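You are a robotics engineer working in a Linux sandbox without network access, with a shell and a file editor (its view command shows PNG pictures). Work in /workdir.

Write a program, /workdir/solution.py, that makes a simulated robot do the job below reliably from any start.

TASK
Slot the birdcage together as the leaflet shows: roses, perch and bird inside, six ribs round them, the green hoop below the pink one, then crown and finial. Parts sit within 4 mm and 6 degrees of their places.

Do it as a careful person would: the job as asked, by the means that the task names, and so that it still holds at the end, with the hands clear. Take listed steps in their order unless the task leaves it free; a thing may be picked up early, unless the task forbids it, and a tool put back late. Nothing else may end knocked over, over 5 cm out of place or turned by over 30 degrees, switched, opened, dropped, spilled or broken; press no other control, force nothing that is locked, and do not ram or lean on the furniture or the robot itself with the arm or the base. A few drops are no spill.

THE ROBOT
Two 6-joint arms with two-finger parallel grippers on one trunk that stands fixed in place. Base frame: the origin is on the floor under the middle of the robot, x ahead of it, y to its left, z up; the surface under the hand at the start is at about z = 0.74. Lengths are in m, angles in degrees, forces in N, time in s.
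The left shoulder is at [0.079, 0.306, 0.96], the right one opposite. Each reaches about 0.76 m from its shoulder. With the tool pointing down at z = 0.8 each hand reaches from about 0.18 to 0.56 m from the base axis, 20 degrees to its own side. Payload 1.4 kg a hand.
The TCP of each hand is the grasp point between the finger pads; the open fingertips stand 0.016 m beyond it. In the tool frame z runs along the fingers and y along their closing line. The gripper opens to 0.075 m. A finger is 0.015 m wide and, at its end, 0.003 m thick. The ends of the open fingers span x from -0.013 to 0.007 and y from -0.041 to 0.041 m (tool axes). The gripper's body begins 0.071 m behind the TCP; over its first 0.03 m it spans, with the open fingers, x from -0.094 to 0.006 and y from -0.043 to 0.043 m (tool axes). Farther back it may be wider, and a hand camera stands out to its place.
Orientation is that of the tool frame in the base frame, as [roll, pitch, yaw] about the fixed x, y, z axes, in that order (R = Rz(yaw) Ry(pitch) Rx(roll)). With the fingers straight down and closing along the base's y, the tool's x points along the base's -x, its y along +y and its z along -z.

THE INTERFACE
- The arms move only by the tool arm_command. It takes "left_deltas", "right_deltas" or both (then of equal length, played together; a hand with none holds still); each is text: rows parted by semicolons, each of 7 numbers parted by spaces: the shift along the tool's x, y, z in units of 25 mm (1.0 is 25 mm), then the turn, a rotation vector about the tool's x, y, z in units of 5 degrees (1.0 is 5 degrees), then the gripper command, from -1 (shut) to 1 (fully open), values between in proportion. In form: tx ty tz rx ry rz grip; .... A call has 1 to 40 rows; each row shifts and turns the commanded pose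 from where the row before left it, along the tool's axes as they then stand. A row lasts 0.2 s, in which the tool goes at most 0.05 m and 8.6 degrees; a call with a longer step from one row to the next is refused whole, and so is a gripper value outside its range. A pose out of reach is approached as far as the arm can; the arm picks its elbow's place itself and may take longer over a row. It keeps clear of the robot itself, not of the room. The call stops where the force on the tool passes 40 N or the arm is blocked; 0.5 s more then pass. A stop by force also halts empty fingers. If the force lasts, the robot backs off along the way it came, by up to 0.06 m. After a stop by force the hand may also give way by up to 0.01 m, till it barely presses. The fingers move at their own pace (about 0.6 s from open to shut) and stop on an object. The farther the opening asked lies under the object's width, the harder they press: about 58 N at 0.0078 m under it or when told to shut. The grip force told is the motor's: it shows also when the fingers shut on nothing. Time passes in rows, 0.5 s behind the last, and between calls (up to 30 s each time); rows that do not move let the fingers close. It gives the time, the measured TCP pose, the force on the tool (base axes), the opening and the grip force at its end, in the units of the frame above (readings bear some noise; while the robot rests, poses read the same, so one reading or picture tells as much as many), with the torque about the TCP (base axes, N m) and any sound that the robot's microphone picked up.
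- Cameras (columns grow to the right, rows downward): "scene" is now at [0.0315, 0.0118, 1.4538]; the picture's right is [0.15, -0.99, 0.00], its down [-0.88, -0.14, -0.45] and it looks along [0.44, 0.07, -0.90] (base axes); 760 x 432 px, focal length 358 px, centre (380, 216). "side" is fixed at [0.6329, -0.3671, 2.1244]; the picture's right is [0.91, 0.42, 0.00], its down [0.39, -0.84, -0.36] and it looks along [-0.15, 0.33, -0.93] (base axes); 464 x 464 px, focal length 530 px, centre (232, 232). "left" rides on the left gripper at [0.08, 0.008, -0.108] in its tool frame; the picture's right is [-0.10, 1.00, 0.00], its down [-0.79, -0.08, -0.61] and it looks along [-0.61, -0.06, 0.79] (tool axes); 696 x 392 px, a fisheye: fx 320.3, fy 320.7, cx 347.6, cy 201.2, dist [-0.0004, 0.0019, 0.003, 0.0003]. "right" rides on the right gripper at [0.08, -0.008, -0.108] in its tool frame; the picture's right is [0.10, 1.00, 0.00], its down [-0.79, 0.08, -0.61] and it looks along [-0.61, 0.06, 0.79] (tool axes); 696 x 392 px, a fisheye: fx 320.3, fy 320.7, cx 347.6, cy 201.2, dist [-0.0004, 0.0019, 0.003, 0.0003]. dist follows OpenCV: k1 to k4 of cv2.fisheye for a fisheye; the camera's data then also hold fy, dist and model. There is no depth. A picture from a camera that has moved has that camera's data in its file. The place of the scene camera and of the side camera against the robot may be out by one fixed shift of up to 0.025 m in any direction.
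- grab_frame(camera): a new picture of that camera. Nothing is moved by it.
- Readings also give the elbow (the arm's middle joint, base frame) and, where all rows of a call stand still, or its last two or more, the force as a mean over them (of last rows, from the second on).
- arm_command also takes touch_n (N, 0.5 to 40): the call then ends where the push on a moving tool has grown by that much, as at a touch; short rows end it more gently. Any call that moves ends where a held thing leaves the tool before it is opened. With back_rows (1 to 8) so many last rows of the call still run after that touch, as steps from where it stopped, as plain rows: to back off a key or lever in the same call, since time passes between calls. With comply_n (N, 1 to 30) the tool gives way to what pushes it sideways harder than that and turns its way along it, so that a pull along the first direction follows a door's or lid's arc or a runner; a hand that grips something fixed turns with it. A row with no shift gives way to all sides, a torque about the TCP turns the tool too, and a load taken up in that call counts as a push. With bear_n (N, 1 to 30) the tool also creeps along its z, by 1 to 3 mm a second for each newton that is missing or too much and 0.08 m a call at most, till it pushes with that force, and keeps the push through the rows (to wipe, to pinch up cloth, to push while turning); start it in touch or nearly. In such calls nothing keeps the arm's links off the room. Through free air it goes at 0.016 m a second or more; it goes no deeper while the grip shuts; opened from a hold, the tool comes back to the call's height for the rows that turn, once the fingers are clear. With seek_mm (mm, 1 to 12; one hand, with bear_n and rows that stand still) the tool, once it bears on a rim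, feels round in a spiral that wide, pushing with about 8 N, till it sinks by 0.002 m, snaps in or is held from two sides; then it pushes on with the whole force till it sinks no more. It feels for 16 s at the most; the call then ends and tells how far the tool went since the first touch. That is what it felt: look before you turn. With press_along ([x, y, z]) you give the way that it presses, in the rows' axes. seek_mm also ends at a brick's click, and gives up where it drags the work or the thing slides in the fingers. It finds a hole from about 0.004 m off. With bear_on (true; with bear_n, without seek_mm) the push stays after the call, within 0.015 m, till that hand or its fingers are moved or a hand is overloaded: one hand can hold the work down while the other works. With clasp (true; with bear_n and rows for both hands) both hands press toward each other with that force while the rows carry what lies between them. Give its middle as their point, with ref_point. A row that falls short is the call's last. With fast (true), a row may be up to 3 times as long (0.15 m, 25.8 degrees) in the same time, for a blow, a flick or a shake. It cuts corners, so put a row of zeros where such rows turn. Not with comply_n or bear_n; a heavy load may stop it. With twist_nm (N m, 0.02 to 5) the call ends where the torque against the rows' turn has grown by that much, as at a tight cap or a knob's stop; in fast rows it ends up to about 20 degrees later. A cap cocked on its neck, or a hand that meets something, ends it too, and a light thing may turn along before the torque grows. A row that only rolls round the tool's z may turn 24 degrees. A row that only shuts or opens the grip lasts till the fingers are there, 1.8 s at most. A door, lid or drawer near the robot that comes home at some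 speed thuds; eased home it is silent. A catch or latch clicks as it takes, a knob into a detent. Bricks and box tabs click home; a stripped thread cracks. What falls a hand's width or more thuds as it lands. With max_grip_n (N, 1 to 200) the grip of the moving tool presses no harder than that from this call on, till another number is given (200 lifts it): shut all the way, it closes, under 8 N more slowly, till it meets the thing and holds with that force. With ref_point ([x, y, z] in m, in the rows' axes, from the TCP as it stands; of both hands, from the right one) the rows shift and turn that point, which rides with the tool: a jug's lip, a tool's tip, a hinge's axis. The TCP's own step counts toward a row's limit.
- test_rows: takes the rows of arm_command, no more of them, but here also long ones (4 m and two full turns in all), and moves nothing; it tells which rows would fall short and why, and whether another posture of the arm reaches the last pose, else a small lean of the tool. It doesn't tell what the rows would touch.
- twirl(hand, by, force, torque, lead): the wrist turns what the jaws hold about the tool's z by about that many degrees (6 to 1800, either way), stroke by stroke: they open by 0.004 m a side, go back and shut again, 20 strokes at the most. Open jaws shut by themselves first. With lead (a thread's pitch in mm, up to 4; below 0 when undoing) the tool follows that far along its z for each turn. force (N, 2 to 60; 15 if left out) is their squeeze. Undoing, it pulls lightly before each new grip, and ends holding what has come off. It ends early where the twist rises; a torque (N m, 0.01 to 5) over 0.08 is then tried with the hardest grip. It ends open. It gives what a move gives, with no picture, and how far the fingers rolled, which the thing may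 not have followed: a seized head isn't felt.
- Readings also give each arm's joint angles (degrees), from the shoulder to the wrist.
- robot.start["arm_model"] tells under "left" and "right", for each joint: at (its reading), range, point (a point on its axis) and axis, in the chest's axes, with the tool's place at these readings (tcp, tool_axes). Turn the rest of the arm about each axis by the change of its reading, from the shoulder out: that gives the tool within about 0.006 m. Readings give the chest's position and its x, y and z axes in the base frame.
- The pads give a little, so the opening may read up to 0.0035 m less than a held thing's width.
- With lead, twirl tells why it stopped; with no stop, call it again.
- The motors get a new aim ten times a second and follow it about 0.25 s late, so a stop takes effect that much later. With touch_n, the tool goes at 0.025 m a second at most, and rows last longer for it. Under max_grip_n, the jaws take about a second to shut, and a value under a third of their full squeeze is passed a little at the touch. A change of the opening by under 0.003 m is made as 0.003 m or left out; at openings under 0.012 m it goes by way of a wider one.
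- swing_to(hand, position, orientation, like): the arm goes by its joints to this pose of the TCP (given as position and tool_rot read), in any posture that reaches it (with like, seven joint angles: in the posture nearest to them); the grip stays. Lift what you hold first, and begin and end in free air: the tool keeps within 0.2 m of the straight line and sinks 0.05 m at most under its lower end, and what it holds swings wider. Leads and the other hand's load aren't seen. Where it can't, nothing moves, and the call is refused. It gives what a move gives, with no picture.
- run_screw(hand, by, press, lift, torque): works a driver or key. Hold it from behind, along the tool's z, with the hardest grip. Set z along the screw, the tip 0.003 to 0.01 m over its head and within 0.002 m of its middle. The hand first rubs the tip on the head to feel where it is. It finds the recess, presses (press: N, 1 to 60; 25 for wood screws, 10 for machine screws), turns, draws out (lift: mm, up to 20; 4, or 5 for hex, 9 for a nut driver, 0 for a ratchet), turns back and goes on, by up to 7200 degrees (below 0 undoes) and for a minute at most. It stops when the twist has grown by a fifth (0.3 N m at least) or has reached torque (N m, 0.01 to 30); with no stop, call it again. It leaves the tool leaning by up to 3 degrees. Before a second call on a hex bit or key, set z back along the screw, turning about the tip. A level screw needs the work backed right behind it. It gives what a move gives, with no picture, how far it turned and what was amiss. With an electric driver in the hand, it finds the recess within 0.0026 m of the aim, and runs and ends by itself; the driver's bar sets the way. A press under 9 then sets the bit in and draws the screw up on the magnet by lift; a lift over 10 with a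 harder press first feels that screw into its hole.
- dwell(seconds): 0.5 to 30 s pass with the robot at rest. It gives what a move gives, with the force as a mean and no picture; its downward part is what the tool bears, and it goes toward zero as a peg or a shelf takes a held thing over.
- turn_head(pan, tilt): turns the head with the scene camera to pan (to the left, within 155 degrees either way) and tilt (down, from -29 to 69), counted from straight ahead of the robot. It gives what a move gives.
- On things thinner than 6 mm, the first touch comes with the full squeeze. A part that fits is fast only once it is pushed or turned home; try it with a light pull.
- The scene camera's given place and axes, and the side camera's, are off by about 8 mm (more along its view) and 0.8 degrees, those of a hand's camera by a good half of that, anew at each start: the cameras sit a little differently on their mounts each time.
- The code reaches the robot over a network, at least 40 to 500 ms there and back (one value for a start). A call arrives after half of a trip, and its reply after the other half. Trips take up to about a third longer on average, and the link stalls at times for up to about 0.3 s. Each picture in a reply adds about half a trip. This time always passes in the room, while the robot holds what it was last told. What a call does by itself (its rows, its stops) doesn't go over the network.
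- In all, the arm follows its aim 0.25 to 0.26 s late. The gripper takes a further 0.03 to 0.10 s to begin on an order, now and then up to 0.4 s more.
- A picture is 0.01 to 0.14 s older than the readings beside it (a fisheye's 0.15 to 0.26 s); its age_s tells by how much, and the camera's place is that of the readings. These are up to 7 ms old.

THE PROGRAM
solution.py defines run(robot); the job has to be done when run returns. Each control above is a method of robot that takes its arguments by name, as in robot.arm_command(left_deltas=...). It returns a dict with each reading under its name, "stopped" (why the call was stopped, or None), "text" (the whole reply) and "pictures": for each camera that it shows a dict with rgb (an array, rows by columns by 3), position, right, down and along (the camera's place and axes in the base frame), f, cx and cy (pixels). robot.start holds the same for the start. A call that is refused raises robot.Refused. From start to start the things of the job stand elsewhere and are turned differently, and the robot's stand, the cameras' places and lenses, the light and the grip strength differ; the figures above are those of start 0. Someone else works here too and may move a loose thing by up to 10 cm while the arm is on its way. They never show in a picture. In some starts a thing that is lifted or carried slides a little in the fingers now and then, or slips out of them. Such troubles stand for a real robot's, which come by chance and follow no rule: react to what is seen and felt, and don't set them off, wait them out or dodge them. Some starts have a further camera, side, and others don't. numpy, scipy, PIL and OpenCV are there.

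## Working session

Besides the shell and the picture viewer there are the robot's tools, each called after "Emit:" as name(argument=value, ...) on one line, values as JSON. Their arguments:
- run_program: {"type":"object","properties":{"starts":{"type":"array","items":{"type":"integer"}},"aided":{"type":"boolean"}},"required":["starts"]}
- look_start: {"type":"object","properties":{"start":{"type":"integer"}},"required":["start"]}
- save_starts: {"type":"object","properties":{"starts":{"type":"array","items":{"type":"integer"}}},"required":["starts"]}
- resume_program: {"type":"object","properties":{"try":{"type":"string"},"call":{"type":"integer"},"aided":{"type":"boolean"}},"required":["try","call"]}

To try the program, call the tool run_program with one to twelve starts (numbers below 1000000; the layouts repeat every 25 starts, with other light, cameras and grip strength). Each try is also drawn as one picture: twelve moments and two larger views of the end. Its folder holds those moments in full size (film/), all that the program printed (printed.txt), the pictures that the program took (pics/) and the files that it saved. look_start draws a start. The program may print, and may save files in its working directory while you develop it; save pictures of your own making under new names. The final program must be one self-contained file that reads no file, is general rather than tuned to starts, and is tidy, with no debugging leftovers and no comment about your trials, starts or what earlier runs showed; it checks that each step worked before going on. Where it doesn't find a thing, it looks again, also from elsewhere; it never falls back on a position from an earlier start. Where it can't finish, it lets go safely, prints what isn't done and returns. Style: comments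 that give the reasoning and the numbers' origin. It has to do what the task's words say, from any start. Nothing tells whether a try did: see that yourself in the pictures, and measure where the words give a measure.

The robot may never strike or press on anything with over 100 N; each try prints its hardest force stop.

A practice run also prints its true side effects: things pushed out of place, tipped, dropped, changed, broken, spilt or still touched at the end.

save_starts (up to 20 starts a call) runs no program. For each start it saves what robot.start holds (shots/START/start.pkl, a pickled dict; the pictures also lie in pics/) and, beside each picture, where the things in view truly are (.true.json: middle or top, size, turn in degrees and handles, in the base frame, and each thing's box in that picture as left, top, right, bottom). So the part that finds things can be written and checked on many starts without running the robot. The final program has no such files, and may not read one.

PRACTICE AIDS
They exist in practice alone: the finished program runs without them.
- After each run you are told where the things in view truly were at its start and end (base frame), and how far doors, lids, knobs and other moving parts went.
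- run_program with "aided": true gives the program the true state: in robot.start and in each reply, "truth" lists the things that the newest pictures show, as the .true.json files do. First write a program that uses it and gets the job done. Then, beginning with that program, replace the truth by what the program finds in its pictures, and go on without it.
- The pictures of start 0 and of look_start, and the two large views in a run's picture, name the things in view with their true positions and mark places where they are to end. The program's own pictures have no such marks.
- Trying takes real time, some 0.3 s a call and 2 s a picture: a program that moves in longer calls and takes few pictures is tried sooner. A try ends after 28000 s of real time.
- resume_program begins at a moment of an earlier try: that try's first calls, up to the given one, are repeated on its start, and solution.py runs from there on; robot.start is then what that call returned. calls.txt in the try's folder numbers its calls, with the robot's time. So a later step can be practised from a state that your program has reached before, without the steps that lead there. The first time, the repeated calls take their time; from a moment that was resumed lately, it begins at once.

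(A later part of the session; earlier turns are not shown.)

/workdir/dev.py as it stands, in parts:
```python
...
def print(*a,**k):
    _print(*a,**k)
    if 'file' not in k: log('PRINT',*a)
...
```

View /workdir/v/a.png

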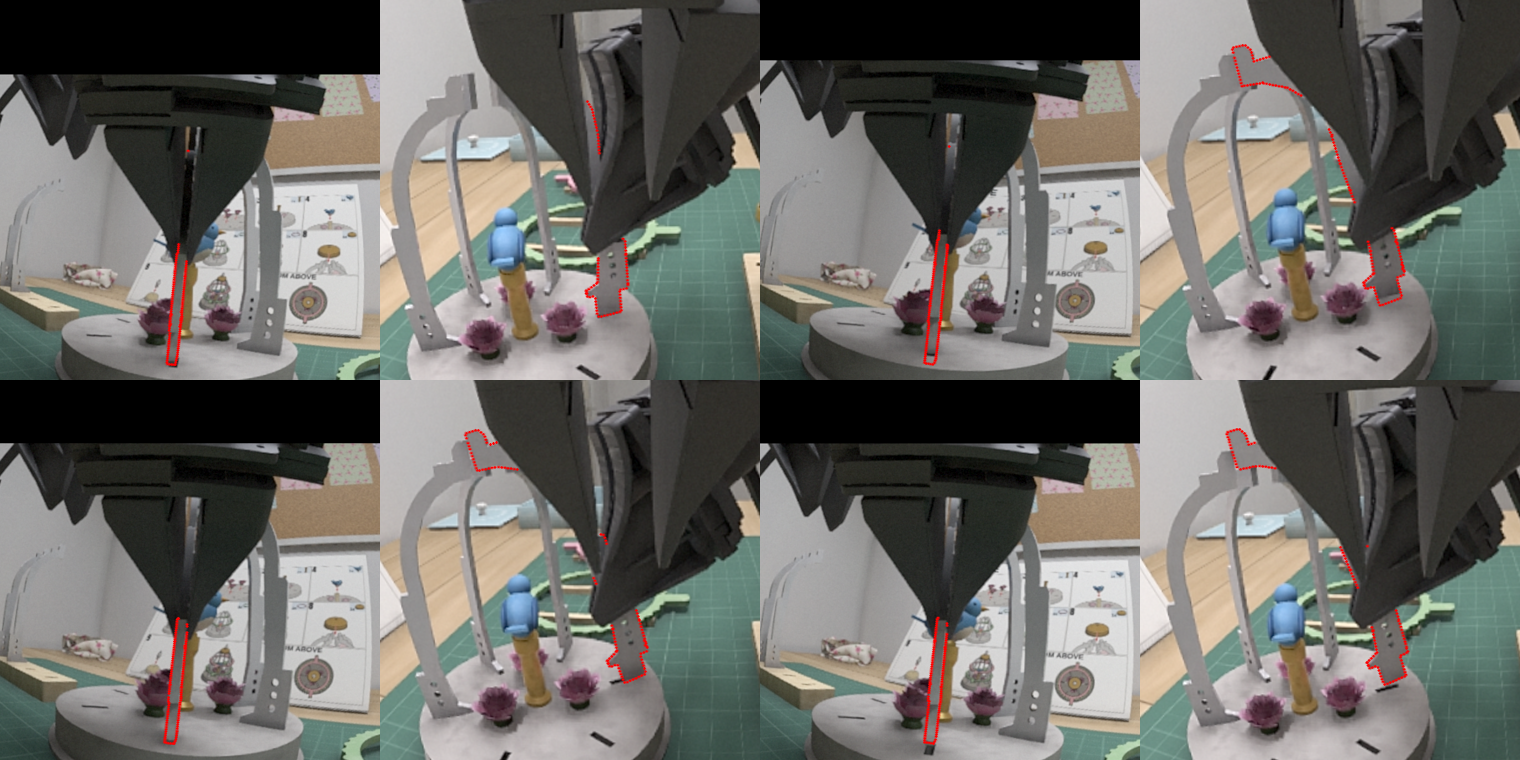

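```bash
cd /workdir && cat src/j_find.py; sed -n 1,75p src/g_room.py; for r in 016_start44 015_start39 016_start30 016_start28 015_start42 015_start36 015_start48; do grep -o "F \[[^]]*\]" runs/$r/log.txt | tr -d 'F[]' | python -c "
import sys,numpy as np
a=np.array([l.split() for l in sys.stdin],float); n=np.linalg.norm(a,axis=1); print('$r',len(a),np.percentile(n,[50,90,99,100]).round(1),np.percentile(a[:,2],[0,1,50,99,100]))"; done
```

```text
# ----------------------------------------------------------------------------------------------
# Finding loose parts: patches of a part's colour, then every way that it can lie, then its outline
# ----------------------------------------------------------------------------------------------

MAIN_COLOUR = {"rose": "rose", "perch": "gold", "bird": "blue", "rib": "white", "green hoop": "green",
               "pink hoop": "pink", "crown": "gold", "finial": "white"}

# The turns in which each shape comes to rest on a level top. The bird's round body lets it roll a long way over.
RESTS = {"rose": [Y * 0, Y * 61, Y * 145], "perch": [Y * 91, Y * 180], "finial": [Y * 0, Y * 90], "crown": [Y * 0, Y * 180],
         "bird": [X * side * roll for side in (-1, 1) for roll in (76, 90, 105, 120, 135)] + [Y * -46, Y * -160],
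         "rib": [X * -90, X * 90], "green hoop": [Y * 0], "pink hoop": [Y * 0]}
PEG_DEPTH = {"rose": 8, "perch": 10, "bird": 8, "finial": 8}

Sighting = collections.namedtuple("Sighting", "score T covariance")
CONVINCING = 0.62       # a part in plain view scores 0.7 to 0.9, a patch that only has its colour under 0.6


def evidence(view, pixels, colours, known, depth=0.0):
    """For each colour, from 0 to 1: how far these pixels show it rather than what is known to be there.

    Where something known stands nearer than depth, or an arm is in the way, nothing can be told: 0.4."""
    eye, rays, rgb = view.T[:3, 3], view.rays(pixels), sample(view.balanced, pixels)
    ground = view.on_level(pixels, 0)
    expected = np.where(in_box(ground, MAT), COLOUR_NAMES.index("mat"), COLOUR_NAMES.index("wood"))
    nearest = np.full(len(rays), np.inf)
    for solid, T in [*known, *view.screens]:
        distance, colour = solid.cast(T, eye, rays)
        expected, nearest = np.where(distance < nearest, colour, expected), np.minimum(distance, nearest)
    blind = (nearest < depth) | ~view.shows(pixels) | behind_balls(eye, rays, np.inf, view.arms)
    usual = likeness(rgb, expected)
    return [np.where(blind, 0.4, (likeness(rgb, c) + 0.04) / (likeness(rgb, c) + usual + 0.16)) for c in colours]


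def patches(view, kind, known):
    """The middles of the patches on the table that have a part's colour and about its size, largest first."""
    solid, colour = SOLIDS[kind], COLOUR_NAMES.index(MAIN_COLOUR[kind])
    v, u = np.nonzero(likeness(cv2.GaussianBlur(view.balanced, (0, 0), 0.8), colour) > 0.4)
    ground = view.on_level(np.c_[u, v], 10)
    keep = in_box(ground, (TABLE_FRONT - 30, LEAFLET_FRONT, -650, 650))
    keep[keep] = evidence(view, np.c_[u, v][keep], [colour], known)[0] > 0.6
    mask = np.zeros((view.height, view.width), np.uint8)
    mask[v[keep], u[keep]] = 1
    mask = cv2.morphologyEx(cv2.morphologyEx(mask, cv2.MORPH_OPEN, np.ones((2, 2))), cv2.MORPH_CLOSE, np.ones((5, 5)))
    _, _, stats, middles = cv2.connectedComponentsWithStats(mask)
    mm = np.linalg.norm(view.on_level(middles[1:], 10) - view.T[:3, 3], axis=1) / view.f[0]
    share = stats[1:, 4] * mm ** 2 / (len(solid.skin()) * 2.5 ** 2 / 5)       # a shape shows about a fifth of its skin
    fits = (share > 0.15) & (share < 6) & (mm < 2.6) & (stats[1:, 4] > 12)
    return middles[1:][fits][np.argsort(-share[fits])]


def rest_poses(kind, view, pixel):
    """Every way in which a part can lie with its middle seen at this pixel, and whether the ground there is level."""
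    solid, eye, ray = SOLIDS[kind], view.T[:3, 3], view.rays(pixel)
    large, level = solid.radius > 50, 0.0
    for _ in range(2):
        spot = view.on_level(pixel, level + (3 if large else 12))
        around = support_under(spot + solid.radius * np.outer([0.3, 0.6, 0.9], heading(np.arange(0, 360, 10))).reshape(-1, 3))
        level = np.percentile(around, 96 if large else 50)
    poses = []
    for rest in RESTS[kind]:
        standing = kind in ROUND and rest[1] % 180 == 0
        height = -((solid.all_corners - solid.middle) @ turn(rest)[2]).min()
        middle = eye + ray * (level + height - eye[2]) / ray[2]
        for yaw in range(0, 1 if standing else 180 if "hoop" in kind else 360, 6 if large else 15):
            R = turn(Z * yaw) @ turn(rest)
            poses.append(pose(R, middle - R @ solid.middle))
    return np.array(poses), np.ptp(around) == 0


def in_holes(kind, view, pixel):
    """The poses of a part that stands with its peg in one of the strip's holes and is seen at this pixel."""
    holes = [hole for hole in STRIP_HOLES if kind in PEG_DEPTH
             and np.linalg.norm(view.on_level(pixel, STRIP_TOP + SOLIDS[kind].middle[2]) - hole - SOLIDS[kind].middle) < 14]
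    return [pose(turn(Z * yaw), hole) for hole in holes for yaw in range(0, 1 if kind in ROUND else 360, 15)]


class Cutout:
    """The evidence round one pixel on a coarse raster, against which a part's filled outline is scored."""

    def __init__(self, view, kind, pixel, known):
        self.view, self.solid, self.pixel = view, SOLIDS[kind], pixel
        distance = np.linalg.norm(view.on_level(pixel, 10) - view.T[:3, 3])
        cell = 2.0 if self.solid.radius > 50 else 1.2                          # mm
        self.step, self.half = cell * view.f[0] / distance, int(1.3 * self.solid.radius / cell) + 5
        self.slack, self.weight = int(0.6 * self.solid.radius / cell), 1 / distance
        grid = np.mgrid[-self.half - self.slack:self.half + self.slack + 1, -self.half - self.slack:self.half + self.slack + 1]
        self.main = COLOUR_NAMES.index(MAIN_COLOUR[kind])
        self.colours = sorted(set(self.solid.colours))
        maps = evidence(view, pixel + self.step * grid[::-1].reshape(2, -1).T, self.colours, known, distance - 25)
        self.maps = {c: m.reshape(grid[0].shape).astype(np.float32) for c, m in zip(self.colours, maps)}

    def score(self, T, slide=True):
        """How well the part at T covers the evidence, 0 to 1, and T slid along the ground to where it does so best."""
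        solid, size = self.solid, 2 * self.half + 1
        spots = (self.view.pixels(carry(T, solid.all_corners)) - self.pixel) / self.step + self.half
        pieces = np.split(np.int32(spots * 8), np.cumsum([len(c) for c in solid.corners])[:-1])
        label = np.zeros((size, size), np.uint8)
        for k in np.argsort(-np.linalg.norm(carry(T, solid.middles) - self.view.T[:3, 3], axis=1)):
            cv2.fillConvexPoly(label, cv2.convexHull(pieces[k]), int(solid.colours[k]) + 1, shift=3)
        rim = (cv2.dilate(label, np.ones((7, 7), np.uint8)) > 0) & (label == 0)
        i = j = self.slack
        if slide:
            stencil = np.float32(label == self.main + 1) - 0.5 * np.float32(rim)
            j, i = cv2.minMaxLoc(cv2.matchTemplate(self.maps[self.main], stencil, cv2.TM_CCORR))[3]
        maps = {c: m[i:i + size, j:j + size] for c, m in self.maps.items()}
        # The small pieces of another colour tell which way a part points, so they count double.
        weights = {c: (label == c + 1) * (1 if c == self.main else 2) for c in self.colours}
        score = (sum(np.sum(weights[c] * maps[c]) for c in self.colours)
                 / (sum(map(np.sum, weights.values())) + np.sum(np.maximum(maps[self.main][rim] - 0.3, 0)) + 1))
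        height = carry(T, solid.middle)[2]
        there = self.view.on_level(self.pixel + self.step * np.array([[j - self.slack, i - self.slack], [0, 0]]), height)
        return score, shifted(T, there[0] - there[1])


def about_middle(solid, T, mm, degrees):
    """A covariance given about a part's middle, told about its origin."""
    return spread_at(spread_of(mm, degrees), -T[:3, :3] @ solid.middle)


def seen_by(views, point):
    return [view for view in views if unhidden(view, point[None], view.screens, 25)[0]]


def sight_at(views, kind, pixel, known, hunches=()):
    """The likeliest pose of a part at a pixel of the first view, judged in all. hunches: poses it is thought to have."""
    solid, view = SOLIDS[kind], views[0]
    cutout, (poses, level) = Cutout(view, kind, pixel, known), rest_poses(kind, view, pixel)
    trials = [(*cutout.score(T), 0.5 if level else 3.0) for T in poses]
    trials += [(*cutout.score(T, False), 0.3) for T in in_holes(kind, view, pixel)]
    trials = [t for t in sorted(trials, key=lambda t: -t[0])[:24] if t[0] > 0.3]
    if not trials and not hunches:
        return Sighting(0.0, None, None)
    middle = carry(hunches[0] if hunches else trials[0][1], solid.middle)
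    others = [Cutout(v, kind, v.pixels(middle), known) for v in seen_by(views[1:], middle)[:2]]

    def joint(score, T):
        return np.average([score] + [c.score(T, False)[0] for c in others], weights=[c.weight for c in (cutout, *others)])

    chosen = []
    for _, T, give in sorted(trials, key=lambda t: -joint(*t[:2])):
        if len(chosen) < 4 and all(difference(kind, T, U)[1] > 25 or g != give for U, g in chosen):
            chosen.append((T, give))
    found = []
    for T, give in [*chosen, *((T, 1.0) for T in hunches)]:
        tip = 8 if kind == "bird" or give > 1 else 2.5
        fit = fit_solid(solid, T, about_middle(solid, T, [3, 3, give], [tip, tip, 8]),
                        [c.view for c in (cutout, *others)], known, tries=500)
        found.append(Sighting((fit.support + joint(cutout.score(fit.T, False)[0], fit.T)) / 2, fit.T, fit.covariance))
    return max(found, key=lambda s: s.score)


def sightings(views, kind, known, wanted):
    """Up to so many parts of a kind that the views show and that aren't among the known things."""
    spots = [(np.linalg.norm(view.on_level(pixel, 10) - view.T[:3, 3]), k, pixel)
             for k, view in enumerate(views) for pixel in patches(view, kind, known)[:6]]
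    found = []
    for _, k, pixel in sorted(spots, key=lambda s: s[0]):
        middles = [carry(s.T, SOLIDS[kind].middle) for s in found]
        if any(np.linalg.norm(views[k].on_level(pixel, m[2]) - m) < SOLIDS[kind].radius for m in middles):
            continue
        sighting = sight_at([views[k], *views[:k], *views[k + 1:]], kind, pixel, known)
        if sighting.score > CONVINCING and all(difference(kind, sighting.T, s.T)[0] > 15 for s in found):
            found.append(sighting)
        if sum(s.score > CONVINCING + 0.15 for s in found) >= wanted:
            break
    return sorted(found, key=lambda s: -s.score)[:wanted]


def difference(kind, A, B):
    """How many mm and degrees lie between two poses of a part, not counting turns that leave it the same."""
    middle = SOLIDS[kind].middle
    apart = np.linalg.norm(carry(A, middle) - carry(B, middle))
    if kind in ROUND:
        return apart, angle_between(A[:3, 2], B[:3, 2])
    return apart, min(np.linalg.norm(step_between(A, B @ twin)[3:]) for twin in twins(kind))
# ----------------------------------------------------------------------------------------------
# Clearance. An arm is a set of balls; what stands around is a cloud of surface points.
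# ----------------------------------------------------------------------------------------------

CAMERA_RADIUS = 22


@functools.lru_cache(256)
def gripper_balls(opening):
    """Centres in the tool's frame and radii, for the fingers, the body, the camera and its stalk."""
    balls, z = [], 14.8
    while z > -62:
        back, thick = (np.interp(-z, -FINGER[:, 0], FINGER[:, k]) for k in (1, 2))
        r = thick / 2
        count = int((FINGER_FRONT - back - thick) / max(4, 1.4 * r)) + 2
        balls += [(x, side * (opening / 2 + r), z, r)
                  for x in np.linspace(FINGER_FRONT - r, back + r, count) for side in (-1, 1)]
        z -= max(3.5, 1.3 * r)
    balls += [(x, y, -75, 16) for x in (-8, -30, -52, -76) for y in (-35, -12, 12, 35)]
    balls += [(-44, 0, z, 32) for z in (-105, -130, -155, -180)]
    balls += [(x, 0, -120, 10) for x in (0, 15, 30, 45, 60)] + [(82, y, -110, CAMERA_RADIUS) for y in (-6, 6)]
    balls = np.array(balls)
    return balls[:, :3], balls[:, 3]


OUTERMOST = np.array([[0, 0, 14, 0], [82, 0, -110, CAMERA_RADIUS], [-44, 0, -180, 32],
                      *([x, y, -75, 16] for x in (-8, -76) for y in (-35, 35))], float)


def place_all(poses, points):
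    return points @ np.swapaxes(poses[:, :3, :3], 1, 2) + poses[:, None, :3, 3]


def arm_balls(hand, board, poses, opening, load=None):
    """The whole arm's balls in the board's frame, for an array of tool poses. load: a solid and its pose in the tool."""
    points, axes, _ = chain(hand, joints_for(hand, board @ poses)[0])
    shoulder, elbow, wrist, fork = points[:, 1], points[:, 2], points[:, 3], points[:, 4]
    links = np.stack([shoulder + s * (elbow - shoulder) for s in (0.4, 0.7, 1)]
                     + [elbow + s * (wrist - elbow) for s in (0.2, 0.4, 0.6, 0.8, 1)]
                     + [fork + out * axes[:, 4] for out in (35, 62)], 1)               # the wrist's yaw motor
    centres, radii = gripper_balls(round(opening))
    if load is not None:
        skin = carry(load[1], load[0].skin(5.0))
        centres, radii = np.r_[centres, skin], np.r_[radii, np.zeros(len(skin))]
    return (np.concatenate([place_all(poses, centres), carry(inverse(board), links)], 1),
            np.r_[radii, 48, 48, 52, 48, 45, 45, 42, 42, 38, 42])


BEAM_FRONT, BEAM_Z = 165, (790, 856)      # base frame: the beam that both arms stand on, as their cameras see it
BEAM = Solid([(block([-50, BEAM_FRONT], [-450, 450], BEAM_Z), "dark")])
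LEAFLET_FRONT = MAT[1] + 45               # the leaflet stands behind the mat


class Room:
    """What a hand has to keep clear of: things as (solid, pose) pairs, and perhaps the other arm's balls."""

    CUBE, CUBES, CORNER = 5, (140, 280, 70), np.array([-400, -700, -30])

    def __init__(self, board, things, other_arm=None):
        self.board, self.other_arm = board, other_arm
        self.tree = cKDTree(np.vstack([np.zeros((0, 3))] + [carry(T, solid.skin()) for solid, T in things]),
                            leafsize=32, balanced_tree=False, compact_nodes=False)
        self.field = np.zeros(self.CUBES, np.float32)         # distances from the cubes' middles, filled in as needed

    def _distance(self, points, slack=0.0):
        return np.minimum(self.tree.query(points, eps=slack, distance_upper_bound=95)[0], 95)

    def _rough_distance(self, points):
        cubes = np.clip(((points - self.CORNER) / self.CUBE).astype(int), 0, np.array(self.CUBES) - 1)
        index = np.ravel_multi_index(np.moveaxis(cubes, -1, 0), self.CUBES)
        new = np.unique(index[self.field.flat[index] == 0])
        middles = (np.transpose(np.unravel_index(new, self.CUBES)) + 0.5) * self.CUBE + self.CORNER
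        self.field.flat[new] = self._distance(middles, 0.15)
        return self.field.flat[index]

016_start44 259 [1.7 3.8 5.6 6.2] [-2. -2.  0.  4.  5.]
015_start39 271 [1.7 3.7 6.  8.1] [-3.  -2.   0.   4.6  6. ]
016_start30 173 [1.4 3.3 5.2 6.1] [-2.   -2.    0.    3.28  6.  ]
016_start28 494 [ 2.2  4.6  6.5 10. ] [-5. -2.  0.  6.  9.]
015_start42 739 [ 2.   4.1  5.7 12.2] [-3. -2.  0.  5. 10.]
015_start36 416 [ 1.7  6.2 13.2 15.2] [-3. -2.  0. 13. 15.]
015_start48 136 [1.7 3.1 7.6 9.3] [-3.  -2.   0.   7.3  9. ]
```

```bash
cd /workdir && wc -l src/*.py
```

```text
   100 src/a_geom.py
    70 src/b_view.py
    82 src/c_board.py
   127 src/d_arm.py
   173 src/e_shapes.py
   256 src/f_fit.py
   188 src/g_room.py
   160 src/h_rig.py
   188 src/i_grasps.py
   175 src/j_find.py
   209 src/k_plan.py
   636 src/l_job.py
  2364 total
```

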